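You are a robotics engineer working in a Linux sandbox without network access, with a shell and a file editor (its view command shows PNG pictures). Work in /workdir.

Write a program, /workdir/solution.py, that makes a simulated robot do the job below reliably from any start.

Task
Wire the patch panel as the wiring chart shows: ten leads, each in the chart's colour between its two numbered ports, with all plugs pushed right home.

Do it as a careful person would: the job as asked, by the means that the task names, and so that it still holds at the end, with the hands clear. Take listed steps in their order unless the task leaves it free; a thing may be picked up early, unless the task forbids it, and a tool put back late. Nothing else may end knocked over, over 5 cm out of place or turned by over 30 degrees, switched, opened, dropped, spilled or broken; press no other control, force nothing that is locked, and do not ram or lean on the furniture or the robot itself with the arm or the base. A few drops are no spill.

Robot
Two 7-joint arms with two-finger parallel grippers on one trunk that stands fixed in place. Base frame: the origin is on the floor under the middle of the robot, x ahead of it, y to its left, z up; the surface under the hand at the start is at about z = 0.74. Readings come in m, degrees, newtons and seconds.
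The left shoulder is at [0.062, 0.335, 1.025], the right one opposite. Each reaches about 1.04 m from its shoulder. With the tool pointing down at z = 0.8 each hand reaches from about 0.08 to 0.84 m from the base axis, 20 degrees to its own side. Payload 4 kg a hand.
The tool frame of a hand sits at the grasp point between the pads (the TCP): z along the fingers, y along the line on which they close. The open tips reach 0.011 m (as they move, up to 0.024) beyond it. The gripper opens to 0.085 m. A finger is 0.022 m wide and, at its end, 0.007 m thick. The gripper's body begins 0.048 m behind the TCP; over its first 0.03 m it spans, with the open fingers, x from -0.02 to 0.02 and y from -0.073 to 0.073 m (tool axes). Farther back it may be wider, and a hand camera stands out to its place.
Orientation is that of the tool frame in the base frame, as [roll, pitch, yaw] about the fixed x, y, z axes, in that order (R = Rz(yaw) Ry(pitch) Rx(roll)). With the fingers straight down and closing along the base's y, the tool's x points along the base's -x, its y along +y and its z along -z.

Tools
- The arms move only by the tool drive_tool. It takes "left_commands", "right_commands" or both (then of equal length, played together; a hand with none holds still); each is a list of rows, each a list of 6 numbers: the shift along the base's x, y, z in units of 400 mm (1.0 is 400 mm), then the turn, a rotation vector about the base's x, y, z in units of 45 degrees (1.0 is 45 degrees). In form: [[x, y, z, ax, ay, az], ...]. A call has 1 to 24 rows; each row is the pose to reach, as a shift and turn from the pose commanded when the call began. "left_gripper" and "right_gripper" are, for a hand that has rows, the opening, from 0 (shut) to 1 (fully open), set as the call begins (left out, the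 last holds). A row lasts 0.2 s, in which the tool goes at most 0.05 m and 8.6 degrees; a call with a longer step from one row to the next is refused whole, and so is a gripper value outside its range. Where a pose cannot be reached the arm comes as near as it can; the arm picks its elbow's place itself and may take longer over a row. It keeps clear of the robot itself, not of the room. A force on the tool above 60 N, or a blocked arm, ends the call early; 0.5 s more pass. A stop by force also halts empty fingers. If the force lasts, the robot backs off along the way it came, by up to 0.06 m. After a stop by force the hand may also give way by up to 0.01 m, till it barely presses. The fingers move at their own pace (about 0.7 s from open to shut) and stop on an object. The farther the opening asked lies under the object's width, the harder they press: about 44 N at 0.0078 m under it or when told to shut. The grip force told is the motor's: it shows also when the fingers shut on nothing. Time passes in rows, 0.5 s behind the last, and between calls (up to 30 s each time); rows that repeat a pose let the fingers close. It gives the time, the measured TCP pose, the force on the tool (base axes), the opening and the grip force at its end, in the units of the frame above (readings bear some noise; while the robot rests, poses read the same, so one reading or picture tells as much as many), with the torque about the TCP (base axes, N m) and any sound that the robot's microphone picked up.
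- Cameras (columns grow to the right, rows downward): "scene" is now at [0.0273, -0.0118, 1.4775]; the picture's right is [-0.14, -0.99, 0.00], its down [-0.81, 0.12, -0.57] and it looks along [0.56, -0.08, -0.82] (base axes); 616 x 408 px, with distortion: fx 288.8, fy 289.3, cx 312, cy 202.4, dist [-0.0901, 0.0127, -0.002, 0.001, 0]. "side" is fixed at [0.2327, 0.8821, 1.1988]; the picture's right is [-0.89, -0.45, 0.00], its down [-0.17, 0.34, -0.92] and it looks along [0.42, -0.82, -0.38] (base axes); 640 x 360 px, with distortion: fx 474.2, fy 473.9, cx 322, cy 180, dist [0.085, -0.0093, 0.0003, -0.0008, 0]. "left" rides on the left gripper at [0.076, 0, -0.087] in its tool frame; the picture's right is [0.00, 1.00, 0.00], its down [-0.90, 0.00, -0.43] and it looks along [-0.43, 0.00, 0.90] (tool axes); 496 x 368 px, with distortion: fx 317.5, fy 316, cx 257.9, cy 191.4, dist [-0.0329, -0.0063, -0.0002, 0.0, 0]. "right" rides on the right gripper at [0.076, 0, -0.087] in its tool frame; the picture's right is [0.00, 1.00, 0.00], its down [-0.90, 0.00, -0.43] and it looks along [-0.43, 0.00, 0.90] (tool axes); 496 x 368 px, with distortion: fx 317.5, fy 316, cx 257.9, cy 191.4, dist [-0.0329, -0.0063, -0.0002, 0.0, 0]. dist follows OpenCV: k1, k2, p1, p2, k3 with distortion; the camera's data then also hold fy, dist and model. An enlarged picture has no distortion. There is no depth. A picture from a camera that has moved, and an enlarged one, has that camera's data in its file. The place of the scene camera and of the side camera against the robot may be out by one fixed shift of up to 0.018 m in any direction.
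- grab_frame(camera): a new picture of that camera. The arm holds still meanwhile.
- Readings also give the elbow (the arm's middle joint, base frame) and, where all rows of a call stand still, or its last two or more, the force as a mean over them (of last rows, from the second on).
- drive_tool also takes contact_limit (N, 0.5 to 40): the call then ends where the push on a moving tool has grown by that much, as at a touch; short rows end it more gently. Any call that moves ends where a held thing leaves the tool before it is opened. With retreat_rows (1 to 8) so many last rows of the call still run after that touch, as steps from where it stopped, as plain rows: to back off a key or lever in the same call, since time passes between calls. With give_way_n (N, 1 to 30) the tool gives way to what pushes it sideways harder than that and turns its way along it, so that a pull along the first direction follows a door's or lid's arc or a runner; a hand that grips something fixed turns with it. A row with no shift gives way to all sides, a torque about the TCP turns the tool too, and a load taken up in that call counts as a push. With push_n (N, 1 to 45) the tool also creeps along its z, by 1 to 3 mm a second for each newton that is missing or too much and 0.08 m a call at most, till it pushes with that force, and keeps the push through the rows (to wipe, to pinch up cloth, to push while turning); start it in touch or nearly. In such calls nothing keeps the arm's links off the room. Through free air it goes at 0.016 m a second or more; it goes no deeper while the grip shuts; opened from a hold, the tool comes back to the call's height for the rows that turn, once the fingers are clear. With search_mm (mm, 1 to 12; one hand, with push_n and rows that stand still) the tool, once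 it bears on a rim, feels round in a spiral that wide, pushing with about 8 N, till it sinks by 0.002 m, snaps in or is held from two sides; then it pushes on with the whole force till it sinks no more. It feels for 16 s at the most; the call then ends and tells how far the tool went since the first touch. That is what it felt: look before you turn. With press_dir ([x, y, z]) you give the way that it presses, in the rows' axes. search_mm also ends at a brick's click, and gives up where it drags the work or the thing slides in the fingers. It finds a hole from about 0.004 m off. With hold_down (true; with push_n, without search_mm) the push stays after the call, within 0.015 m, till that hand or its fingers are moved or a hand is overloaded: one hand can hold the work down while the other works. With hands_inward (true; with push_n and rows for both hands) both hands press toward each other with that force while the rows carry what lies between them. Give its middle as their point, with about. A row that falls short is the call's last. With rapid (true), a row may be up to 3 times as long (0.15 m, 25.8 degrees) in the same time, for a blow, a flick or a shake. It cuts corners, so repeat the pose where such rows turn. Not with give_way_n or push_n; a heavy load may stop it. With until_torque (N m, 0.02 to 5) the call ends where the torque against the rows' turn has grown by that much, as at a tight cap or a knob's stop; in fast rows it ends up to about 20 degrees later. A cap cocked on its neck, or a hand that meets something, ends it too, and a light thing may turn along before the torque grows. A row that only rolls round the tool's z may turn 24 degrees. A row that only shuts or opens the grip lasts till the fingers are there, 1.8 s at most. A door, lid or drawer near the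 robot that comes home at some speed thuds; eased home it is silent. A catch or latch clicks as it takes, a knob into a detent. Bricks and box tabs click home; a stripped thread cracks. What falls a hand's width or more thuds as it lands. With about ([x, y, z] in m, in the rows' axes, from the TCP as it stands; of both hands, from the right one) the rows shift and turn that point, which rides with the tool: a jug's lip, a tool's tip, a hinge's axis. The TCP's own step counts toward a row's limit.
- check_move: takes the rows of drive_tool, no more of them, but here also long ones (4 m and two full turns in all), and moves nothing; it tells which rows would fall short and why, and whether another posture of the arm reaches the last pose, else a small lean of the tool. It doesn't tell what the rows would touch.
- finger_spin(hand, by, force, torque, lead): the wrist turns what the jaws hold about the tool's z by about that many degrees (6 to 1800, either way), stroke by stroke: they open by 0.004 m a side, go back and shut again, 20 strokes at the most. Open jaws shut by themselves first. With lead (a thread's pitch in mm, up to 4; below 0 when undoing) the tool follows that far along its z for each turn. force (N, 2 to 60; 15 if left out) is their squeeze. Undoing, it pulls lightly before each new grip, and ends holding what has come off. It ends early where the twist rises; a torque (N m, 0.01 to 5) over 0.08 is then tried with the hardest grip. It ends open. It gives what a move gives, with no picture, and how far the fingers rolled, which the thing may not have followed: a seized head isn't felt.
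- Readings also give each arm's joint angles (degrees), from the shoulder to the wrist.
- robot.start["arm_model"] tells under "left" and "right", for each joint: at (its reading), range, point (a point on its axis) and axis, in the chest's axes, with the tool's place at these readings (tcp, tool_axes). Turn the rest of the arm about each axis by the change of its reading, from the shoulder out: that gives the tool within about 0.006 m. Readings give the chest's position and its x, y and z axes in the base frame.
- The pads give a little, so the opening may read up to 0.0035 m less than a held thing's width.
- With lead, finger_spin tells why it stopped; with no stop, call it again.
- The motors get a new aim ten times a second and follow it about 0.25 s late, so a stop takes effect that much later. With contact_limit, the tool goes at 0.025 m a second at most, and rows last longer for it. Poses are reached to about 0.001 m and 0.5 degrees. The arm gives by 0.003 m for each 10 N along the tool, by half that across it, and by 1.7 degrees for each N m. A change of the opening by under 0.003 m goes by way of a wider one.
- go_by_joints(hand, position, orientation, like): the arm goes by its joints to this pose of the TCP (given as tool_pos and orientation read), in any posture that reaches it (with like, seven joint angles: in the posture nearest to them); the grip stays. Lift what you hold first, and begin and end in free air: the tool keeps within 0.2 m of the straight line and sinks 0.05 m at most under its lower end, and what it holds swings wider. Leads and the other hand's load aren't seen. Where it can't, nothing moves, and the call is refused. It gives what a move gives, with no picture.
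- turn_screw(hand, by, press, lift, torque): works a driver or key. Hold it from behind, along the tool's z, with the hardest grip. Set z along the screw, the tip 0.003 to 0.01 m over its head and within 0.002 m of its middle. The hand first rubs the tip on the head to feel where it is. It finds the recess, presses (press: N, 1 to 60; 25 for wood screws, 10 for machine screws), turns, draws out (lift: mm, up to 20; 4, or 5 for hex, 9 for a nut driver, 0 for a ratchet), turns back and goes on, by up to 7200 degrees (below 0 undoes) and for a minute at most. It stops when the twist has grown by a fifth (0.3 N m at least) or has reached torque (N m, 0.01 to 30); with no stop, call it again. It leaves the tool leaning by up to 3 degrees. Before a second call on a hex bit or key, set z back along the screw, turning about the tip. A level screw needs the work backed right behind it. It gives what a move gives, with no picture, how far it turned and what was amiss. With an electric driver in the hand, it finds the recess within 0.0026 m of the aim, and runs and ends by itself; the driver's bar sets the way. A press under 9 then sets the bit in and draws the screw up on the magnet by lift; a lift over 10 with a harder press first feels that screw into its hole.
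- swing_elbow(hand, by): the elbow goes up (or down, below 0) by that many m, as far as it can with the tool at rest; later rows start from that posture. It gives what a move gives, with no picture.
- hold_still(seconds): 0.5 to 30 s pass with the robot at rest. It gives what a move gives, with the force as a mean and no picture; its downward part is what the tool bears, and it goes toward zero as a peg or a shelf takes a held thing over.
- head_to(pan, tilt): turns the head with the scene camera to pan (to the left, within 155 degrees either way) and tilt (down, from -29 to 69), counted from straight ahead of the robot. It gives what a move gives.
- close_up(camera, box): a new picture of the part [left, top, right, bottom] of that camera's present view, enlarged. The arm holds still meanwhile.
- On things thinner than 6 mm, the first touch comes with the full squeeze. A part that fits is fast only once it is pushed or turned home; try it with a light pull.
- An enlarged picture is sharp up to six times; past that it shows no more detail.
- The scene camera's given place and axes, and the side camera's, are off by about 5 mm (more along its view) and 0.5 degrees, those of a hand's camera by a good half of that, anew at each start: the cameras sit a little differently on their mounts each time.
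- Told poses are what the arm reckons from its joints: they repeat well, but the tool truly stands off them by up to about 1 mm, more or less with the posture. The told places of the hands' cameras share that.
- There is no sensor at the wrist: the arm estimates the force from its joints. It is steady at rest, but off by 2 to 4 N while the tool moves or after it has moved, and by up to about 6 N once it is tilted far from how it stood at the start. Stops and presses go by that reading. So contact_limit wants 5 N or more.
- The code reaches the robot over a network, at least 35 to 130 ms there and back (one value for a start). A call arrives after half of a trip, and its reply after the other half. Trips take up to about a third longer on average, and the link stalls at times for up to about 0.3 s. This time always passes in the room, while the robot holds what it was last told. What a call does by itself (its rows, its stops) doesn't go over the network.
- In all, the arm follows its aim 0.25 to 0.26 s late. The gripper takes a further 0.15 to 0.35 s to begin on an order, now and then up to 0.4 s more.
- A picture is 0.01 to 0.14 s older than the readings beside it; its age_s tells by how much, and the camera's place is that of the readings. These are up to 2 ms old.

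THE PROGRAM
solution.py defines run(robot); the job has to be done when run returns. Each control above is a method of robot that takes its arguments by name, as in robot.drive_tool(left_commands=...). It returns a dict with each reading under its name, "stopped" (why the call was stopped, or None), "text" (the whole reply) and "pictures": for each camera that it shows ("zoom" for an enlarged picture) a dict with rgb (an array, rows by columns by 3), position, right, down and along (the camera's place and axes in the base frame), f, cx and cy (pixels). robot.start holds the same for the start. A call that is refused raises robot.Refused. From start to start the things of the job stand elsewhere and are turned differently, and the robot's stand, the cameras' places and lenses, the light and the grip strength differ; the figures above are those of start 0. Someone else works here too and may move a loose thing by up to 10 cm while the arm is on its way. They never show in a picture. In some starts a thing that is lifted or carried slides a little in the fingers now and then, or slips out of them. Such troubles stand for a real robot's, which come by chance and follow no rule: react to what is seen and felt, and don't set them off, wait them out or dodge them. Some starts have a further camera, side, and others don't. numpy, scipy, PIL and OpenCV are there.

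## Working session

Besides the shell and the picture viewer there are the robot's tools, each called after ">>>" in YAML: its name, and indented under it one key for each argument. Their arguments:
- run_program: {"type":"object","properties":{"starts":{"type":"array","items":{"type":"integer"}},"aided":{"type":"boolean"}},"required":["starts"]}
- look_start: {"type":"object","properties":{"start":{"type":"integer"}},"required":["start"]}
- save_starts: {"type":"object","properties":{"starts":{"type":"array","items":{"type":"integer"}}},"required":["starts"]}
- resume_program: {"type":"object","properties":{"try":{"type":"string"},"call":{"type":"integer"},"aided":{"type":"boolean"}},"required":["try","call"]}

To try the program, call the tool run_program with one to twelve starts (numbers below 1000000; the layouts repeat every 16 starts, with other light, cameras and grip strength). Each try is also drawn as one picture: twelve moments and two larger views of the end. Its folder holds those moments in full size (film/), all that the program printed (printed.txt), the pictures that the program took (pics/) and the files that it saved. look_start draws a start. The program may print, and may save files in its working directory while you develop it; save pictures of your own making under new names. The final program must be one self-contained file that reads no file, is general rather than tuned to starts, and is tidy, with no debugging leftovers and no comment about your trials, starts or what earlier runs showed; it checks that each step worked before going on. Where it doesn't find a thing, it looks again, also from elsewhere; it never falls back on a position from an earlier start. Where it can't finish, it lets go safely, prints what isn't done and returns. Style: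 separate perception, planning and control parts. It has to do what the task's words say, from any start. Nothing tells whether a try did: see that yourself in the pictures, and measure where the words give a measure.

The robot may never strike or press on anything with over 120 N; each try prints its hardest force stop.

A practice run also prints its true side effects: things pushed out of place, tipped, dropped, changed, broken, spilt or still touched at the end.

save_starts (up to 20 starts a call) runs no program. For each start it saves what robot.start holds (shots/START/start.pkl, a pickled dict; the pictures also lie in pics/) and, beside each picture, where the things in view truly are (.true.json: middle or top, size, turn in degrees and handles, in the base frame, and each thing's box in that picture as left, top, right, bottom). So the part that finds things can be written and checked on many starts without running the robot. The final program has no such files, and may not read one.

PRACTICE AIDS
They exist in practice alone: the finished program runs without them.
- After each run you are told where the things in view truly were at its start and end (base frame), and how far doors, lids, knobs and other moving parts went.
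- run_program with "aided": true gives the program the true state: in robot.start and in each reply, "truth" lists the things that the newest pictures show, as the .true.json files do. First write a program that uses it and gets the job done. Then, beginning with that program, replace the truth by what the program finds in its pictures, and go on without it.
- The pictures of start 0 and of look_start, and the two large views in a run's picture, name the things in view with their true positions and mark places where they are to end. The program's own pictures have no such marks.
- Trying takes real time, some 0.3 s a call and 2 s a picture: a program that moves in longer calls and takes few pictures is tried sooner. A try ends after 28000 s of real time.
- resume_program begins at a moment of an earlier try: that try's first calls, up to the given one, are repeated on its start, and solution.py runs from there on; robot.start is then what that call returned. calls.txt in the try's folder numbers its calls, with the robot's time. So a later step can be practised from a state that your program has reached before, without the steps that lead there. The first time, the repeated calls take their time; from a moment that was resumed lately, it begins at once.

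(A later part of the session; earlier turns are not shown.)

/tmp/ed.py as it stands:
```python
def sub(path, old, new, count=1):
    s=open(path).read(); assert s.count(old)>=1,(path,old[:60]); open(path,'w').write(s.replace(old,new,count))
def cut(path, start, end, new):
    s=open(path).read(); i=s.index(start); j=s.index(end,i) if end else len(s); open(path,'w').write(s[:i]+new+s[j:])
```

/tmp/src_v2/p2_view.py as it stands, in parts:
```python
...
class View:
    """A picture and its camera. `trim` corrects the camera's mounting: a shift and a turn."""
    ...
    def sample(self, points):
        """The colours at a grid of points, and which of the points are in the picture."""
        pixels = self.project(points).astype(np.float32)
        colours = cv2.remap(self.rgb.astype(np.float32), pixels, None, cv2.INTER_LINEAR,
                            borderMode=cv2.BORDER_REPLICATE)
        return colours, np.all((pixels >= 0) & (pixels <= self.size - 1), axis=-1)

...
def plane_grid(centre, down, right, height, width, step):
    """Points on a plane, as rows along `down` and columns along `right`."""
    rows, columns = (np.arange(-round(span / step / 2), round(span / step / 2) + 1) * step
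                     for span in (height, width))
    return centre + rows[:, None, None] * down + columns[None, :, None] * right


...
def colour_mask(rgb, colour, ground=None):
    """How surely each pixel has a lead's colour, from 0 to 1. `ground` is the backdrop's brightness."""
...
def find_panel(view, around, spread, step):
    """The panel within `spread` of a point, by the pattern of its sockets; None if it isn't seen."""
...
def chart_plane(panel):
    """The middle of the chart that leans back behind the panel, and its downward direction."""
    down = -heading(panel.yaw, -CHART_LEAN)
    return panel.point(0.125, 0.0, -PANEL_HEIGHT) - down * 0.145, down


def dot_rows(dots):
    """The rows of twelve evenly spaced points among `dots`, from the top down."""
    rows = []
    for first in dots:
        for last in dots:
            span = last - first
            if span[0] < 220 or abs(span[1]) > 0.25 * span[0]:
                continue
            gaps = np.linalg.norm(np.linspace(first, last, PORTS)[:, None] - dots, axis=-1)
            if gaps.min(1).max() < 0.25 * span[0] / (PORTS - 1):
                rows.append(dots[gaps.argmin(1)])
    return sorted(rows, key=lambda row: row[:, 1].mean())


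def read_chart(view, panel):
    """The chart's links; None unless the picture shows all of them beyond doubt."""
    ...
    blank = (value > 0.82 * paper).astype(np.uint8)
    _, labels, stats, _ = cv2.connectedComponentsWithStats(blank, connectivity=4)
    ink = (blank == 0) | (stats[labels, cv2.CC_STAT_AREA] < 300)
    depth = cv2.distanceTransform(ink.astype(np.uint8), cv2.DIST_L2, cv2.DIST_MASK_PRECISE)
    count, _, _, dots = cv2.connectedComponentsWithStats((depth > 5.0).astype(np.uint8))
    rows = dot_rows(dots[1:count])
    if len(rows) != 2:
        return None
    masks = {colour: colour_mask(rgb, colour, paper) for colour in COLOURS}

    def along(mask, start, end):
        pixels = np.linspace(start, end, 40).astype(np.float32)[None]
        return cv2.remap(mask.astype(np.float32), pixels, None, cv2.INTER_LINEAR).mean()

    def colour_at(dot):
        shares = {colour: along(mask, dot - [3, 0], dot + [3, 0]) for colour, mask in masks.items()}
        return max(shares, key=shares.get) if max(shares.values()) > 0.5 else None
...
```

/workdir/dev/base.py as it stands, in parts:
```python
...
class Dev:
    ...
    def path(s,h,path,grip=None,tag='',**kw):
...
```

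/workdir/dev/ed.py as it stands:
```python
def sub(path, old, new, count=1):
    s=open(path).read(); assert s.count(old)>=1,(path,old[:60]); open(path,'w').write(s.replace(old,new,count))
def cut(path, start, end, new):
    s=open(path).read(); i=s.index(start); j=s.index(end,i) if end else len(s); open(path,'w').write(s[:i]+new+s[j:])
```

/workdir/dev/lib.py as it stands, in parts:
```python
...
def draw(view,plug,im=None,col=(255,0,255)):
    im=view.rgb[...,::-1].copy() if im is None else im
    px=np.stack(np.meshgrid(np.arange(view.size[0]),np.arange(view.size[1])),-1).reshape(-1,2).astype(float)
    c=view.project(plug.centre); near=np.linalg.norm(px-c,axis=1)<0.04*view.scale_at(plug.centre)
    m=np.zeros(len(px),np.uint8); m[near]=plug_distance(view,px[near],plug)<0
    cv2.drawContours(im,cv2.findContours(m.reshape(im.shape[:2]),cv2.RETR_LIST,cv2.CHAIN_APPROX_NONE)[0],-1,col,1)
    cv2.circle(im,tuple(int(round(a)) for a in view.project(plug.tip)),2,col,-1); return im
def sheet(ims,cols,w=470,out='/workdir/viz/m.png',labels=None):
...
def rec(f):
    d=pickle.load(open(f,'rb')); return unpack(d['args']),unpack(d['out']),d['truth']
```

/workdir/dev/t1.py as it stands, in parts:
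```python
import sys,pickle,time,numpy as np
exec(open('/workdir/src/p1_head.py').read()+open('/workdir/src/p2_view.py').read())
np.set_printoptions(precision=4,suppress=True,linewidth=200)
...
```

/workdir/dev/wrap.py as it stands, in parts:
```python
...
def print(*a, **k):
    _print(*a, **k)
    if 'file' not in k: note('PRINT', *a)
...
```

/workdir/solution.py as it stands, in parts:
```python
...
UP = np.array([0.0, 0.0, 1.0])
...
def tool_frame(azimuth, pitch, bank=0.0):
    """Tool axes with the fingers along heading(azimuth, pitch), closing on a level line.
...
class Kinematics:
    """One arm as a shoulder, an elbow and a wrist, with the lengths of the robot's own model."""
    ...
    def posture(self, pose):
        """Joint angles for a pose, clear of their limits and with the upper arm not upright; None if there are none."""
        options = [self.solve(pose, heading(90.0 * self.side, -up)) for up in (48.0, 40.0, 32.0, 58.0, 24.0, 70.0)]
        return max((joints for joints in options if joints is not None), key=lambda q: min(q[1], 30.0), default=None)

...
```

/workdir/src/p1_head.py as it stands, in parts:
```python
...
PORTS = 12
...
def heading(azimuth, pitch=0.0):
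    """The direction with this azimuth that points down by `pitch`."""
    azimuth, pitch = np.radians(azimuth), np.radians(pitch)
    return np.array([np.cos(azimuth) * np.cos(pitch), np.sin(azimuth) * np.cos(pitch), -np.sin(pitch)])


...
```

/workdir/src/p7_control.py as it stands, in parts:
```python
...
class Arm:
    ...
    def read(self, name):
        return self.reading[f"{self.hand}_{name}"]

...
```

View /workdir/viz/m.png

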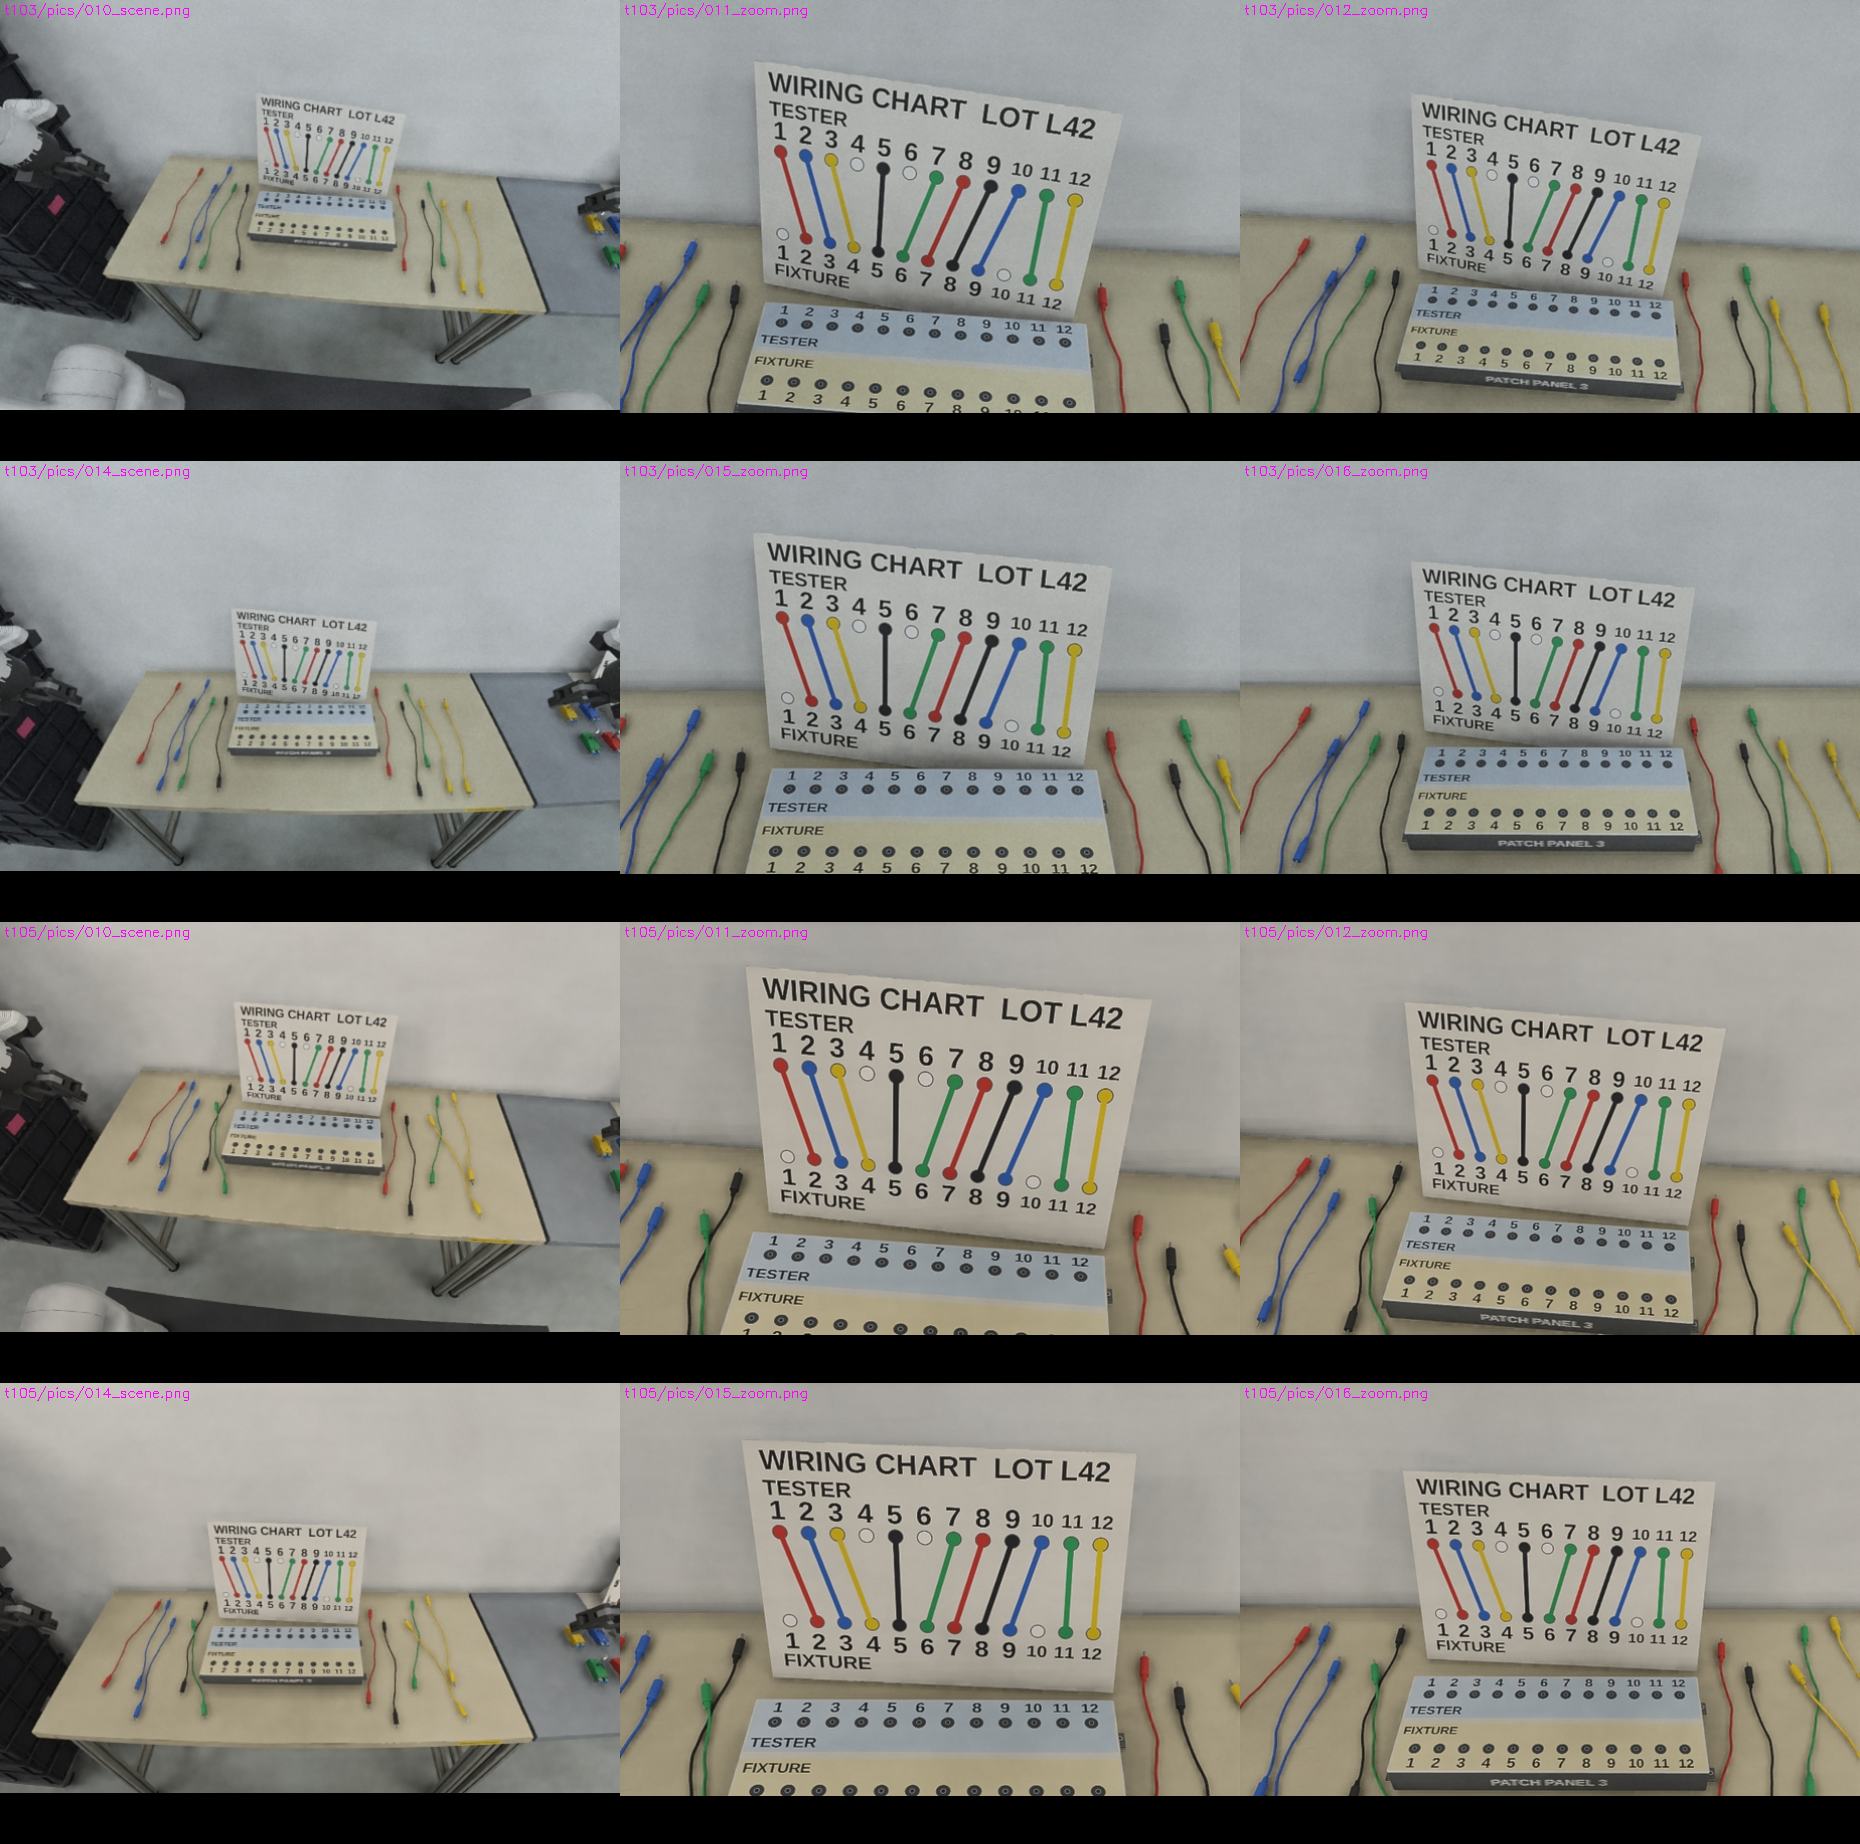

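```bash
cd /workdir; cat runs/016_start103/pics/010_scene.json; echo; cat >> dev/lib.py <<'E'
def pic(f):
    p=json.load(open(f[:-4]+'.json')); p['rgb']=cv2.imread(f)[...,::-1].copy(); return p
E
python3 - <<'E'
exec(open('/workdir/dev/lib.py').read())
ims=[]
for s in (103,105):
    R=f'runs/016_start{s}/pics/'
    sc=View(pic(R+'010_scene.png')); panel=find_panel(sc,(0.56,0.05),(0.22,0.35),0.002); print(panel)
    view=View(pic(R+'011_zoom.png'))
    middle, down = chart_plane(panel)
    rgb = view.sample(plane_grid(middle, down, -heading(panel.yaw + 90.0), 0.28, 0.5, 0.001))[0]
    value = rgb.min(-1)
    paper = cv2.blur(cv2.morphologyEx(cv2.blur(value, (7, 7)), cv2.MORPH_CLOSE, np.ones((41, 41))), (21, 21))
    blank = (value > 0.82 * paper).astype(np.uint8)
    _, labels, stats, _ = cv2.connectedComponentsWithStats(blank, connectivity=4)
    ink = (blank == 0) | (stats[labels, cv2.CC_STAT_AREA] < 300)
    depth = cv2.distanceTransform(ink.astype(np.uint8), cv2.DIST_L2, cv2.DIST_MASK_PRECISE)
    count, _, _, dots = cv2.connectedComponentsWithStats((depth > 5.0).astype(np.uint8))
    rows = dot_rows(dots[1:count]); print(len(rows), read_chart(view,panel))
    im=np.dstack([ink*128]*3).astype(np.uint8); im[depth>5]=(0,0,255)
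    ims+=[rgb[...,::-1],im]
sheet(ims,2,700)
E
```

```text
{"position": [0.0346, 0.0078, 1.4856], "right": [0.0857, -0.9963, 0.0], "down": [-0.7623, -0.0656, -0.6439], "along": [0.6415, 0.0552, -0.7651], "f": 303.3, "cx": 312.0, "cy": 202.4, "fy": 303.8, "dist": [-0.0901, 0.0127, -0.002, 0.001, 0], "model": "radial", "age_s": 0.032}
Panel(centre=array([0.58 , 0.03 , 0.785]), yaw=np.float64(0.0))
3 None
Panel(centre=array([0.584, 0.084, 0.785]), yaw=np.float64(0.0))
3 None
```

View /workdir/viz/m.png

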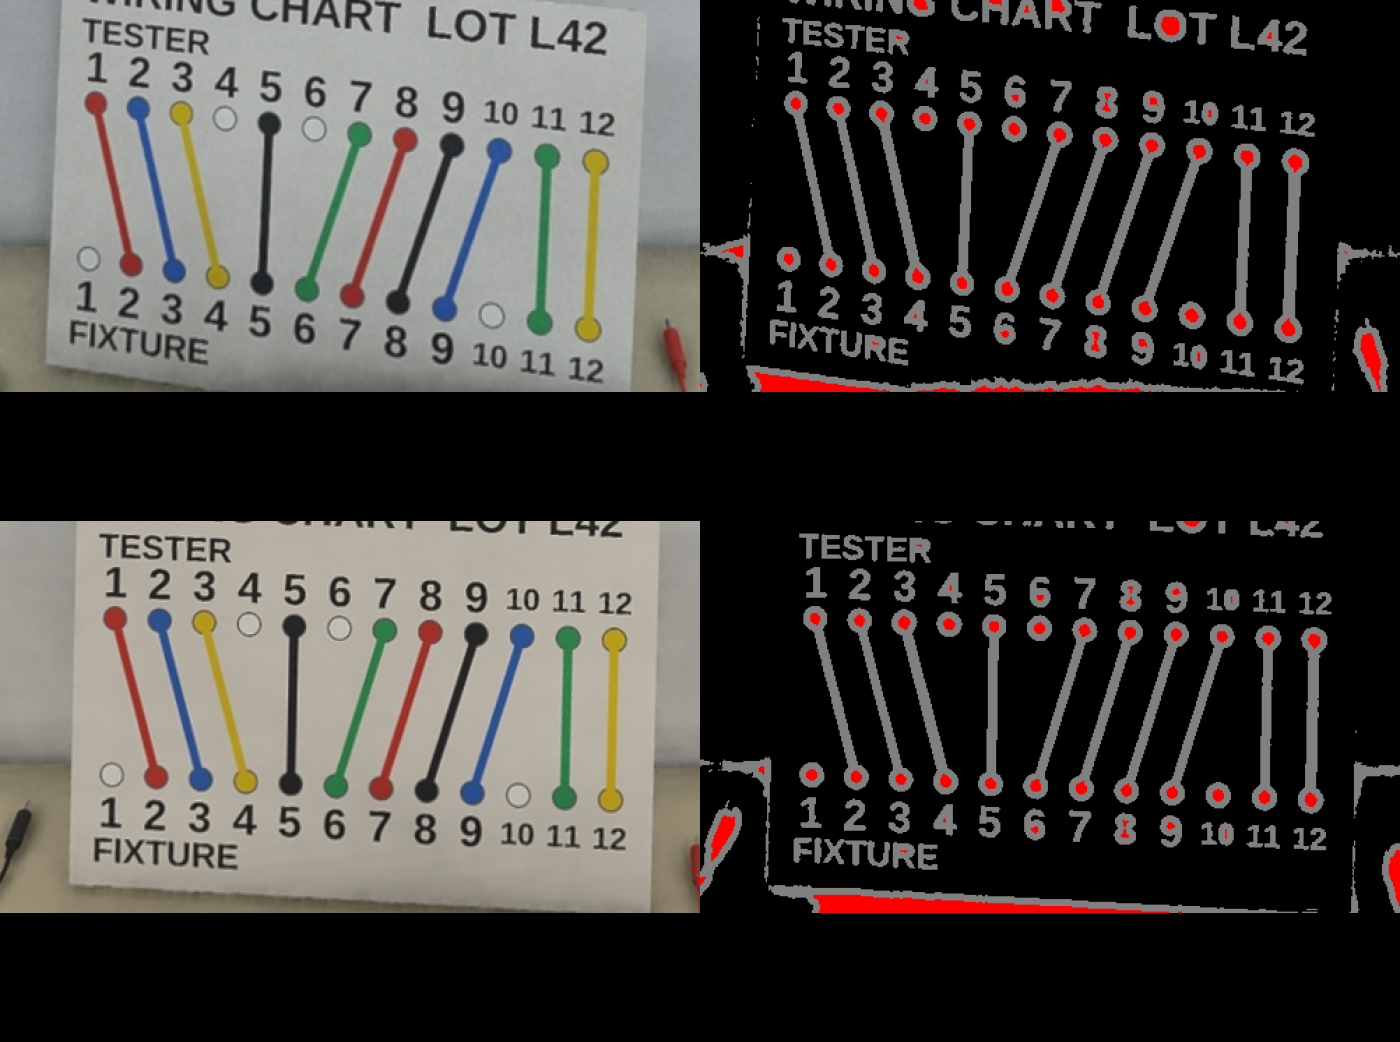

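```bash
cd /workdir; python3 - <<'E'
exec(open('/workdir/dev/ed.py').read())
V='/workdir/src/p2_view.py'
cut(V,'def dot_rows(dots):','    masks = {colour','''def find_dots(rgb, paper):
    """The middles of the chart's port marks: discs and rings with bare paper round them."""
    blank = (rgb.min(-1) > 0.82 * paper).astype(np.uint8)
    _, labels, stats, _ = cv2.connectedComponentsWithStats(blank, connectivity=4)
    ink = ((blank == 0) | (stats[labels, cv2.CC_STAT_AREA] < 300)).astype(np.uint8)
    depth = cv2.distanceTransform(ink, cv2.DIST_L2, cv2.DIST_MASK_PRECISE)
    circle = np.array([heading(angle)[:2] for angle in range(0, 360, 10)])
    dots = []
    for dot in cv2.connectedComponentsWithStats((depth > 5.0).astype(np.uint8))[3][1:]:
        radius = depth[round(dot[1]), round(dot[0])]
        ring = (dot + circle * (radius + 3.0)).astype(np.float32)[None]
        if radius > 6.0 and cv2.remap(ink, ring, None, cv2.INTER_NEAREST, borderValue=1).mean() < 0.3:
            dots.append(dot)
    return np.array(dots)


def dot_rows(dots):
    """The rows of twelve evenly spaced points among `dots`, from the top down."""
    rows = []
    for first in dots:
        for last in dots:
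            span = last - first
            if span[0] < 220 or abs(span[1]) > 0.25 * span[0]:
                continue
            gaps = np.linalg.norm(np.linspace(first, last, PORTS)[:, None] - dots, axis=-1)
            if gaps.min(1).max() < 0.25 * span[0] / (PORTS - 1):
                rows.append(dots[gaps.argmin(1)])
    return sorted(rows, key=lambda row: row[:, 1].mean())


def read_chart(view, panel):
    """The chart's links; None unless the picture shows all of them beyond doubt."""
    middle, down = chart_plane(panel)
    rgb = view.sample(plane_grid(middle, down, -heading(panel.yaw + 90.0), 0.30, 0.52, 0.001))[0]
    paper = cv2.blur(cv2.morphologyEx(cv2.blur(rgb.min(-1), (7, 7)), cv2.MORPH_CLOSE, np.ones((41, 41))), (21, 21))
    rows = dot_rows(find_dots(rgb, paper))
    if len(rows) != 2:
        return None
''')
E
cat > dev/chart.py <<'E'
exec(open('/workdir/dev/lib.py').read())
want={(2,1,'red'),(3,2,'blue'),(4,3,'yellow'),(5,5,'black'),(6,7,'green'),(7,8,'red'),(8,9,'black'),(9,10,'blue'),(11,11,'green'),(12,12,'yellow')}
for R in sys.argv[1:]:
    out=[];panel=None
    for f in sorted(glob.glob(R+'/pics/0[0-4]*.png')):
        if '000_' in f: continue
        if 'scene' in f: panel=find_panel(View(pic(f)),(0.56,0.05),(0.22,0.35),0.002); continue
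        if 'zoom' not in f: break
        if panel is None: continue
        l=read_chart(View(pic(f)),panel)
        out.append('-' if l is None else 'ok' if {(*k.ports,k.colour) for k in l}==want else 'WRONG')
    print(R,out)
E
python3 dev/chart.py runs/016* runs/013* runs/012*; ls shots | wc -l; ls shots/0 shots/0/pics
```

```text
runs/016_start100 ['ok']
runs/016_start101 ['ok']
runs/016_start103 ['ok', 'ok', 'ok', 'ok', 'ok', '-', 'ok', '-', 'ok', 'ok']
runs/016_start104 ['ok']
runs/016_start105 ['ok', 'ok', 'ok', 'ok', 'ok', 'ok', 'ok', 'ok', 'ok', 'ok']
runs/016_start106 ['ok']
runs/016_start107 ['ok', 'ok']
runs/016_start108 ['ok']
runs/016_start109 ['ok']
runs/016_start110 ['ok']
runs/016_start111 ['ok']
runs/016_start96 ['ok']
runs/013_start17 ['ok']
runs/013_start18 ['ok']
runs/013_start19 ['ok']
runs/013_start20 ['ok']
runs/013_start22 ['ok']
runs/013_start28 ['ok']
runs/013_start30 ['ok']
runs/013_start42 ['ok']
runs/012_start0 ['ok']
runs/012_start11 ['ok']
runs/012_start12 ['ok']
runs/012_start3 ['ok']
16
shots/0:
pics
start.pkl

shots/0/pics:
000_left.json
000_left.png
000_left.true.json
000_right.json
000_right.png
000_right.true.json
000_scene.json
000_scene.png
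000_scene.true.json
000_side.json
000_side.png
000_side.true.json
```

```bash
cd /workdir; grep -m3 "out of reach" runs/016_start101/log.txt | cut -c100-900; echo; sed -n '/=== WIRE right blue/,/fell short/p' runs/016_start101/log.txt | cut -c1-175; grep -B6 -A6 "fell short" runs/016_start110/log.txt | cut -c1-420
```

```text
9, 16, -175] {'right_gripper': 0.32941176470588235} {'right hand out of reach, approached as far as the arm can': "row 24 (row 24: the arm would meet the robot's body; short by 0.002 m and 7.0 degrees)"}
49, 16, -175] {'right_gripper': 0.32941176470588235} {'right hand out of reach, approached as far as the arm can': "row 1 (row 1: the arm would meet the robot's body; short by 0.002 m and 7.0 degrees)"}
49, 16, -175]  {'right hand out of reach, approached as far as the arm can': "row 1 (row 1: the arm would meet the robot's body; short by 0.002 m and 7.0 degrees)"}

[195 339s] === WIRE right blue lead, TESTER 10 to FIXTURE 9 checkpoint 195
[196 346s]   . go_by r [0.4038, -0.2302, 1.041] F [-0.2, -0.7, -0.7] w 0.0207 q [-49, 31, -100, 106, 40, 76, -60]  
[197 347s]   . drive r [0.4036, -0.2301, 1.0409] F [0.8, -1.3, -1.4] w 0.0281 q [-49, 31, -100, 106, 40, 76, -60] {'right_gripper': 0.32941176470588235} 
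[198 347s] plugs blue []
[199 352s]   . go_by r [0.3591, 0.0703, 0.9807] F [1.7, -1.5, 0.4] w 0.0281 q [30, 32, -45, 86, 34, 70, -82]  
[200 353s]   . drive r [0.3593, 0.07, 0.9809] F [1.8, -1.1, -0.3] w 0.0281 q [30, 32, -45, 86, 34, 70, -82] {'right_gripper': 0.32941176470588235} 
[201 353s] plugs blue []
[202 358s]   . go_by r [0.4033, -0.2303, 1.0408] F [-0.4, -0.3, -3.0] w 0.0281 q [-49, 32, -101, 106, 40, 77, -60]  
[203 359s]   . drive r [0.4033, -0.2303, 1.0408] F [0.1, -0.6, -2.8] w 0.0281 q [-49, 32, -100, 106, 40, 77, -60]  
[204 360s]   . drive l [0.403, 0.4881, 1.04] F [0.4, 1.9, 0.2] w 0.0278 q [-88, 41, -103, 102, 43, 80, -21] {'left_gripper': 0.32941176470588235} 
[205 360s] plugs blue [([0.367, 0.508], -180, 1.23), ([0.372, 0.473], -180, 1.22)]
[206 363s]   . drive l [0.3355, 0.4787, 0.8434] F [2.3, 1.4, 1.2] w 0.0278 q [-79, 50, -81, 126, 60, 62, -37]  
[207 363s] plugs blue [([0.372, 0.473], -180, 1.25), ([0.367, 0.508], -180, 1.25)]
[208 365s]   . drive l [0.3358, 0.5386, 0.8436] F [1.8, -1.2, 1.0] w 0.0278 q [-85, 54, -80, 120, 61, 65, -26]  
[209 365s] plugs blue [([0.372, 0.473], -180, 1.25), ([0.367, 0.509], -180, 1.25)]
[209 365s] measure_lying_plug blue [0.3674 0.5086 0.7445] az 180 pitch -0 low -1.3 score 0.85  cpu 0.9
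[209 365s] obstructed False
[210 368s]   . drive l [0.3783, 0.5082, 0.7784] F [2.3, 1.6, -0.4] w 0.0278 q [-53, 68, -61, 93, 53, 89, -25] {'left_gripper': 0.32941176470588235} 
[211 369s]   . drive l [0.3788, 0.5087, 0.7661] F [0.6, 1.1, 1.8] w 0.0278 q [-53, 69, -60, 93, 54, 88, -25] {'contact_limit': 9.0} 
[212 370s]   . drive l [0.3789, 0.5089, 0.7665] F [-0.4, 1.6, 2.6] w 0.0118 q [-53, 69, -60, 93, 54, 88, -25] {'left_gripper': 0.0} 
[213 373s]   . drive l [0.395, 0.4581, 1.0662] F [1.3, 2.1, 0.0] w 0.0118 q [-71, 37, -92, 90, 35, 96, -20]  
[214 377s]   . go_by l [0.3697, 0.0611, 1.0396] F [0.2, 3.3, 2.8] w 0.0118 q [-40, 35, -93, 108, 19, 51, 35]  
[215 379s]   . drive l [0.3696, 0.0609, 1.0398] F [2.3, 2.1, 2.1] w 0.0118 q [-40, 35, -93, 108, 19, 51, 35]  
[216 382s]   . drive l [0.3689, 0.2274, 0.826] F [3.6, 2.0, -0.6] w 0.0118 q [10, 45, -44, 113, 51, 72, 4]  
[217 384s]   . drive l [0.3686, 0.2623, 0.776] F [2.4, 1.1, 0.1] w 0.0118 q [8, 50, -40, 119, 59, 65, -1]  
[218 385s]   . drive l [0.369, 0.2617, 0.7681] F [3.1, 0.3, -1.1] w 0.0118 q [8, 51, -40, 119, 60, 64, -2] {'contact_limit': 8.0} 
[219 386s]   . drive l [0.3689, 0.2618, 0.7681] F [3.7, 1.1, 0.8] w 0.0281 q [8, 51, -40, 119, 60, 64, -2] {'left_gripper': 0.32941176470588235} 
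[220 387s]   . drive l [0.3693, 0.2617, 0.8181] F [3.3, 3.1, -1.3] w 0.0281 q [6, 44, -43, 118, 54, 68, 5]  
[221 388s]   . drive l [0.3681, 0.2614, 0.9106] F [3.3, -0.3, 1.8] w 0.0281 q [1, 33, -50, 113, 44, 78, 16]  
[222 393s]   . go_by l [0.4025, 0.4887, 1.0405] F [1.7, 1.4, 2.5] w 0.0281 q [-88, 41, -104, 103, 44, 80, -21]  
[223 394s]   . drive l [0.403, 0.4881, 1.0407] F [1.6, 0.7, 0.4] w 0.0281 q [-88, 41, -104, 103, 44, 80, -21]  
[224 398s]   . go_by r [0.3591, 0.0702, 0.9812] F [-0.1, -2.6, -1.2] w 0.0281 q [31, 32, -45, 86, 34, 70, -82]  
[225 399s]   . drive r [0.3594, 0.0698, 0.9815] F [0.2, -1.8, -1.7] w 0.0281 q [30, 32, -45, 86, 34, 70, -82] {'right_gripper': 0.32941176470588235} 
[226 399s] plugs blue [([0.367, 0.274], 30, 1.24), ([0.41, 0.07], -180, 0.95)]
[227 402s]   . drive r [0.3785, 0.0399, 0.8446] F [0.5, -0.6, 0.1] w 0.0281 q [24, 45, -42, 93, 35, 56, -78]  
[228 402s] plugs blue [([0.415, 0.07], 10, 1.03)]
[229 403s]   . drive r [0.3783, 0.1002, 0.8448] F [0.4, -1.4, -1.7] w 0.0281 q [32, 49, -41, 83, 34, 61, -79]  
[230 403s] plugs blue [([0.416, 0.07], 10, 1.02)]
[230 403s] measure_lying_plug blue [0.4194 0.0698 0.7473] az 6 pitch -0 low 0.6 score 0.77  cpu 4.9
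[230 403s] obstructed False
[231 413s]   . drive r [0.406, 0.0709, 0.8205] F [-0.8, -0.7, -2.0] w 0.0281 q [95, 46, 50, 114, -49, 16, -175] {'right_gripper': 0.32941176470588235} {'right hand out of reac
[232 414s]   . drive r [0.4061, 0.0709, 0.8205] F [-0.9, -1.7, -1.0] w 0.0281 q [95, 46, 50, 114, -49, 16, -175] {'right_gripper': 0.32941176470588235} {'right hand out of rea
[233 415s]   . drive r [0.4061, 0.0709, 0.8206] F [-0.9, -1.7, -0.6] w 0.0281 q [95, 46, 50, 114, -49, 16, -175]  {'right hand out of reach, approached as far as the arm can':
[234 416s]   . drive r [0.4056, 0.0711, 0.8159] F [0.2, -1.1, -0.1] w 0.0281 q [94, 47, 50, 114, -50, 15, -176] {'contact_limit': 9.0} {'right hand out of reach, approached as
[234 416s] PRINT blue lead, TESTER 10 to FIXTURE 9: something lies under the fingers
[235 417s]   . drive r [0.4057, 0.0712, 0.816] F [0.2, -1.1, -0.7] w 0.0281 q [94, 47, 50, 114, -50, 15, -176] {'right_gripper': 0.32941176470588235} 
[236 418s]   . drive r [0.4057, 0.0712, 0.816] F [0.0, -1.6, -0.8] w 0.0281 q [94, 47, 50, 114, -50, 15, -176]  {'right hand out of reach, approached as far as the arm can': "
[237 418s]   . drive r [0.4057, 0.0712, 0.816] F [0.1, -1.7, -1.2] w 0.0281 q [94, 47, 50, 114, -50, 15, -176]  {'right hand out of reach, approached as far as the arm can': "
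[238 419s]   . drive r [0.4057, 0.0712, 0.816] F [0.3, -1.4, -1.2] w 0.0281 q [94, 47, 50, 114, -50, 15, -176]  {'right hand out of reach, approached as far as the arm can': "
[239 420s]   . drive r [0.4057, 0.0712, 0.816] F [0.2, -1.4, -1.2] w 0.0281 q [94, 47, 50, 114, -50, 15, -176]  {'right hand out of reach, approached as far as the arm can': "
[239 420s] PRINT blue lead, TESTER 10 to FIXTURE 9: the right arm fell short of its aim
[227 406s]   . drive r [0.4076, 0.3158, 0.8192] F [0.4, 0.7, -1.0] w 0.0275 q [90, 61, 46, 73, -41, 34, -176] {'right_gripper': 0.32941176470588235} 
[228 409s]   . drive r [0.4102, 0.3152, 0.7815] F [1.3, -0.1, -0.6] w 0.0275 q [100, 85, 88, 72, -86, 59, -176] {'right_gripper': 0.32941176470588235} 
[229 410s]   . drive r [0.4101, 0.3144, 0.7681] F [1.1, 0.2, -0.4] w 0.0275 q [100, 85, 87, 72, -87, 58, -175] {'contact_limit': 9.0} 
[230 411s]   . drive r [0.4105, 0.315, 0.7684] F [0.7, 0.0, -0.4] w 0.012 q [100, 85, 86, 73, -87, 58, -175] {'right_gripper': 0.0} 
[231 413s]   . drive r [0.4101, 0.3094, 0.8152] F [0.9, 0.6, -0.9] w 0.012 q [98, 83, 93, 70, -87, 68, -175]  {'right hand out of reach, approached as far as the arm can': 'row 3 (row 3: joint 7 at its end (1 is at the shoulder); short by 0.009 m and 2.0 degrees)'}
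[232 414s]   . drive r [0.4025, 0.2705, 0.9189] F [0.8, -0.3, -1.0] w 0.012 q [92, 76, 104, 62, -85, 91, -175]  {'right hand out of reach, approached as far as the arm can': 'row 4 (row 4: joint 7 at its end (1 is at the shoulder); short by 0.008 m and 1.0 degrees)'}
[232 414s] PRINT blue lead, TESTER 10 to FIXTURE 9: the right arm fell short of its aim
[233 415s]   . drive r [0.4016, 0.2709, 0.9278] F [0.6, -0.1, -0.4] w 0.012 q [92, 75, 104, 62, -85, 91, -176]  {'right hand out of reach, approached as far as the arm can': 'row 1 (row 1: joint 7 at its end (1 is at the shoulder); short by 0.007 m and 0.0 degrees)'}
[234 417s]   . drive r [0.3967, 0.1111, 1.0661] F [0.7, 1.0, 0.1] w 0.012 q [87, 55, 99, 63, -62, 107, -163]  
[235 428s]   . go_by r [0.419, 0.247, 1.0405] F [0.1, 0.2, -1.3] w 0.012 q [33, 40, -35, 64, 6, 56, 31]  
[236 429s]   . drive r [0.4191, 0.2469, 1.0406] F [0.6, 0.2, -1.2] w 0.012 q [33, 40, -35, 64, 6, 56, 31]  
[237 433s]   . drive r [0.4185, 0.0818, 0.8272] F [1.2, 1.1, -0.3] w 0.012 q [53, 65, -15, 47, 27, 97, 24]  
[238 434s]   . drive r [0.4187, 0.0454, 0.777] F [1.4, 0.5, 0.5] w 0.012 q [50, 64, -14, 59, 28, 86, 22]  
```

```bash
cd /workdir; grep -h REFUSED runs/01[36]*/log.txt | cut -c1-250 | sort | uniq -c | head; cat src/p[1-8]_*.py > solution.py; cat >> solution.py <<'E'

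import pickle
def run(robot):
    st=pickle.load(open('/workdir/runs/016_start101/ck_0195.pkl','rb'))
    k=Kinematics.__new__(Kinematics); k.__dict__.update(st['arms']['right']['k']); print(k.limits)
    def show(n,r):
        print(n, r.get('right_tool_pos'), r.get('right_orientation'), r.get('right_joint angles'), r.get('right_elbow'), r.get('stopped')); print('   ', [l for l in r['text'].split('\n') if not l.startswith(('left_','right_','chest','head','time'))])
    show('start',robot.start)
    p=np.array(robot.start['right_tool_pos']); o=robot.start['right_orientation']; A=Rotation.from_euler('xyz',o,degrees=True).as_matrix()
    for d in ([0,0,.03],[.03,0,0],[-.03,0,0],[0,.03,0],[0,-.03,0],[.03,0,.03]):
        print(d, robot.check_move(right_commands=[[*(np.array(d)/0.4),0,0,0]])['text'][-250:].replace('\n','|'))
    for a in (-8,8):
        print(a, robot.check_move(right_commands=[[0,0,0.01/0.4,0,0,a/45]])['text'][-250:].replace('\n','|'))
    for pose in ((p+UP*0.15,A),(p+UP*0.2,tool_frame(120,90)),(p+UP*0.2,tool_frame(180,90)),(np.array([0.4,-0.5,1.08]),tool_frame(180,115))):
        q=k.posture(pose)
        try:
            show('swing',robot.go_by_joints(hand='right',position=pose[0].tolist(),orientation=Rotation.from_matrix(pose[1]).as_euler('xyz',degrees=True).tolist(),**({} if q is None else dict(like=q.tolist())))); break
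        except robot.Refused as e: print('refused',e)
E
```

```text
      1 [141 247s] REFUSED go_by_joints it found no way there; nothing moved
```

>>> resume_program:
  try: "016_start101"
  call: 239

```text
start 101: the program ran to its end; ended at 435 s after 9 calls; force stops 0; side effects: none; picture: runs/017_start101/film.png
truly, at the start (base frame, m): red patch lead middle [0.558, -0.136, 0.743]; red plug middle [0.704, -0.127, 0.746], turned -90.0 degrees; red plug middle [0.412, -0.128, 0.746], turned -90.0 degrees; blue patch lead middle [0.515, 0.48, 0.743]; blue plug middle [0.661, 0.47, 0.746], turned -91.0 degrees; blue plug middle [0.369, 0.474, 0.746], turned -91.0 degrees; yellow patch lead middle [0.571, -0.321, 0.743]; yellow plug middle [0.717, -0.323, 0.746], turned -94.0 degrees; yellow plug middle [0.426, -0.303, 0.746], turned -94.0 degrees; black patch lead middle [0.523, 0.383, 0.743]; black plug middle [0.669, 0.391, 0.746], turned -84.0 degrees; black plug middle [0.379, 0.358, 0.746], turned -83.0 degrees; green patch lead middle [0.595, -0.251, 0.743]; green plug middle [0.738, -0.281, 0.746], turned -104.0 degrees; green plug middle [0.454, -0.21, 0.746], turned -99.0 degrees; red patch lead middle [0.593, 0.569, 0.743]
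truly, at the end (base frame, m): red patch lead middle [0.534, 0.132, 0.855]; red plug middle [0.483, 0.114, 0.797], turned -180.0 degrees; red plug middle [0.573, 0.082, 0.797], turned -20.0 degrees; blue patch lead middle [0.515, 0.48, 0.743]; blue plug middle [0.661, 0.47, 0.746], turned -91.0 degrees; blue plug middle [0.369, 0.474, 0.746], turned -91.0 degrees; yellow patch lead middle [0.571, -0.321, 0.743]; yellow plug middle [0.717, -0.323, 0.746], turned -94.0 degrees; yellow plug middle [0.426, -0.303, 0.746], turned -94.0 degrees; black patch lead middle [0.523, 0.383, 0.743]; black plug middle [0.669, 0.391, 0.746], turned -84.0 degrees; black plug middle [0.379, 0.358, 0.746], turned -83.0 degrees; green patch lead middle [0.595, -0.251, 0.743]; green plug middle [0.738, -0.281, 0.746], turned -104.0 degrees; green plug middle [0.454, -0.21, 0.746], turned -99.0 degrees; red patch lead middle [0.593, 0.569, 0.743]
[[-175.  175.]
 [-126.  126.]
 [-175.  175.]
 [   2.  145.]
 [-175.  175.]
 [-117.  117.]
 [-175.  175.]]
start [0.4055, 0.0712, 0.8164] [-176.3, 29.8, -159.5] [94.4, 46.6, 49.5, 113.6, -50.0, 14.9, -175.8] [0.044, -0.021, 1.3102] None
    ["right hand out of reach, approached as far as the arm can: row 1 (row 1: the arm would meet the robot's body; short by 0.023 m and 0.0 degrees)", "right joints allow a turn about the tool's z of: [0.0, -360.0]"]
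[0, 0, 0.03] right hand would fall short: row 1 (row 1: the arm would meet the robot's body; short by 0.03 m and 0.0 degrees; another posture of the arm reaches the last pose)
[0.03, 0, 0] every row is in reach
[-0.03, 0, 0] right hand would fall short: row 1 (row 1: the arm would meet the robot's body; short by 0.03 m and 0.0 degrees; another posture of the arm reaches the last pose)
[0, 0.03, 0] right hand would fall short: row 1 (row 1: the arm would meet the robot's body; short by 0.03 m and 0.0 degrees; another posture of the arm reaches the last pose)
[0, -0.03, 0] every row is in reach
[0.03, 0, 0.03] every row is in reach
-8 right hand would fall short: row 1 (row 1: the arm would meet the robot's body; short by 0.01 m and 8.0 degrees; another posture of the arm reaches the last pose)
8 every row is in reach
swing [0.4053, 0.0713, 0.9662] [-176.6, 29.6, -159.7] [27.8, 30.7, -49.9, 101.8, 61.7, 56.6, 93.1] [0.2499, -0.238, 1.389] None
    []
```

```bash
cd /workdir; cat runs/017*/printed.txt | cut -c1-400; sed -n '/=== WIRE left black/,/no loose/p' runs/016_start111/log.txt | grep -v ' \. ' | cut -c1-175 | head -40; grep -n "WIRE left black" runs/016_start111/log.txt
```

```text
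[[-175.  175.]
 [-126.  126.]
 [-175.  175.]
 [   2.  145.]
 [-175.  175.]
 [-117.  117.]
 [-175.  175.]]
start [0.4055, 0.0712, 0.8164] [-176.3, 29.8, -159.5] [94.4, 46.6, 49.5, 113.6, -50.0, 14.9, -175.8] [0.044, -0.021, 1.3102] None
    ["right hand out of reach, approached as far as the arm can: row 1 (row 1: the arm would meet the robot's body; short by 0.023 m and 0.0 degrees)", "right joints allow a turn about the tool's z of: [0.0, -360.0]"]
[0, 0, 0.03] right hand would fall short: row 1 (row 1: the arm would meet the robot's body; short by 0.03 m and 0.0 degrees; another posture of the arm reaches the last pose)
[0.03, 0, 0] every row is in reach
[-0.03, 0, 0] right hand would fall short: row 1 (row 1: the arm would meet the robot's body; short by 0.03 m and 0.0 degrees; another posture of the arm reaches the last pose)
[0, 0.03, 0] right hand would fall short: row 1 (row 1: the arm would meet the robot's body; short by 0.03 m and 0.0 degrees; another posture of the arm reaches the last pose)
[0, -0.03, 0] every row is in reach
[0.03, 0, 0.03] every row is in reach
-8 right hand would fall short: row 1 (row 1: the arm would meet the robot's body; short by 0.01 m and 8.0 degrees; another posture of the arm reaches the last pose)
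8 every row is in reach
swing [0.4053, 0.0713, 0.9662] [-176.6, 29.6, -159.7] [27.8, 30.7, -49.9, 101.8, 61.7, 56.6, 93.1] [0.2499, -0.238, 1.389] None
    []
[394 684s] === WIRE left black lead, TESTER 5 to FIXTURE 5 checkpoint 394
[398 692s] plugs black [([0.51, 0.46], 170, 1.2)]
[400 695s] plugs black [([0.511, 0.459], 170, 1.11)]
[402 697s] plugs black [([0.511, 0.461], 170, 1.11)]
[402 697s] measure_lying_plug black [0.5097 0.4591 0.7457] az 171 pitch -2 low -0.8 score 0.52  cpu 6.4
[404 706s] plugs black [([0.51, 0.46], 170, 1.2)]
[406 709s] plugs black [([0.511, 0.459], 170, 1.11)]
[408 711s] plugs black [([0.511, 0.461], 170, 1.11)]
[408 711s] measure_lying_plug black [0.5097 0.459  0.7455] az 171 pitch -1 low -0.8 score 0.52  cpu 5.5
[410 718s] plugs black [([0.51, 0.46], 170, 1.2)]
[413 724s] plugs black [([0.511, 0.459], 170, 1.14)]
[417 730s] plugs black []
[420 736s] plugs black []
[425 745s] plugs black [([0.53, 0.129], -110, 1.0), ([0.625, 0.096], 120, 0.96)]
[430 755s] plugs black [([0.627, 0.101], -180, 0.93), ([0.53, 0.137], -90, 0.77)]
[435 763s] plugs black []
[438 767s] plugs black []
[441 771s] plugs black [([0.51, 0.46], 170, 1.2)]
[444 776s] plugs black [([0.511, 0.459], 170, 1.12)]
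[449 784s] plugs black []
[452 790s] plugs black []
[457 799s] plugs black [([0.53, 0.129], -110, 1.0), ([0.624, 0.097], 120, 0.95)]
[462 809s] plugs black [([0.627, 0.101], -180, 0.93), ([0.53, 0.137], -90, 0.78)]
[467 817s] plugs black []
[470 821s] plugs black []
[470 821s] PRINT black lead, TESTER 5 to FIXTURE 5: no loose black lead was found
436:[394 684s] === WIRE left black lead, TESTER 5 to FIXTURE 5 checkpoint 394
```

```bash
cd /workdir; python3 - <<'E'
exec(open('/workdir/dev/lib.py').read())
a,o,_=rec('runs/016_start111/0402_measure_lying_plug.pkl')
ims=[]
for v in a[0]: ims+= [draw(v,o), np.dstack([colour_mask(v.rgb,'black')*255]*3)]
import re
L_=open('runs/016_start111/calls.txt').read().split('\n')
fs=sorted(glob.glob('runs/016_start111/pics/*_left.png'),key=lambda f:int(os.path.basename(f).split('_')[0]))
print([os.path.basename(f) for f in fs][:16])
ims+=[cv2.imread(f) for f in fs[8:12]]
sheet(ims,4)
E
grep -h measure_lying runs/01[36]*/log.txt | awk '{for(i=1;i<=NF;i++) if($i=="score") print $4,$(i+1)}' | sort | awk '{a[$1]=a[$1]" "$2; n[$1]++} END{for(k in a) print k,n[k],substr(a[k],1,150)}'
```

```text
['000_left.png', '014_left.png', '018_left.png', '020_left.png', '042_left.png', '073_left.png', '239_left.png', '445_left.png', '452_left.png', '458_left.png', '461_left.png', '474_left.png', '484_left.png', '490_left.png', '493_left.png', '507_left.png']
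red 78  0.02 0.03 0.05 0.86 0.86 0.86 0.86 0.86 0.86 0.86 0.87 0.87 0.87 0.87 0.87 0.87 0.87 0.87 0.87 0.87 0.87 0.87 0.88 0.88 0.88 0.88 0.88 0.88 0.88 0.88
yellow 86  0.82 0.85 0.85 0.85 0.86 0.86 0.87 0.87 0.87 0.87 0.87 0.87 0.87 0.87 0.87 0.87 0.87 0.87 0.87 0.87 0.87 0.87 0.87 0.87 0.87 0.88 0.88 0.88 0.88 0.88
black 71  0.52 0.52 0.59 0.61 0.61 0.63 0.65 0.66 0.66 0.67 0.68 0.69 0.73 0.74 0.76 0.76 0.76 0.76 0.77 0.77 0.77 0.77 0.77 0.77 0.78 0.78 0.78 0.78 0.78 0.79
green 68  0.86 0.86 0.86 0.86 0.86 0.86 0.86 0.86 0.87 0.87 0.87 0.87 0.87 0.87 0.87 0.87 0.87 0.87 0.87 0.87 0.87 0.87 0.87 0.87 0.87 0.87 0.88 0.88 0.88 0.88
blue 90  0.76 0.77 0.77 0.78 0.79 0.80 0.80 0.80 0.80 0.80 0.81 0.81 0.81 0.82 0.82 0.82 0.82 0.82 0.83 0.83 0.83 0.83 0.83 0.83 0.83 0.83 0.83 0.84 0.84 0.84
```

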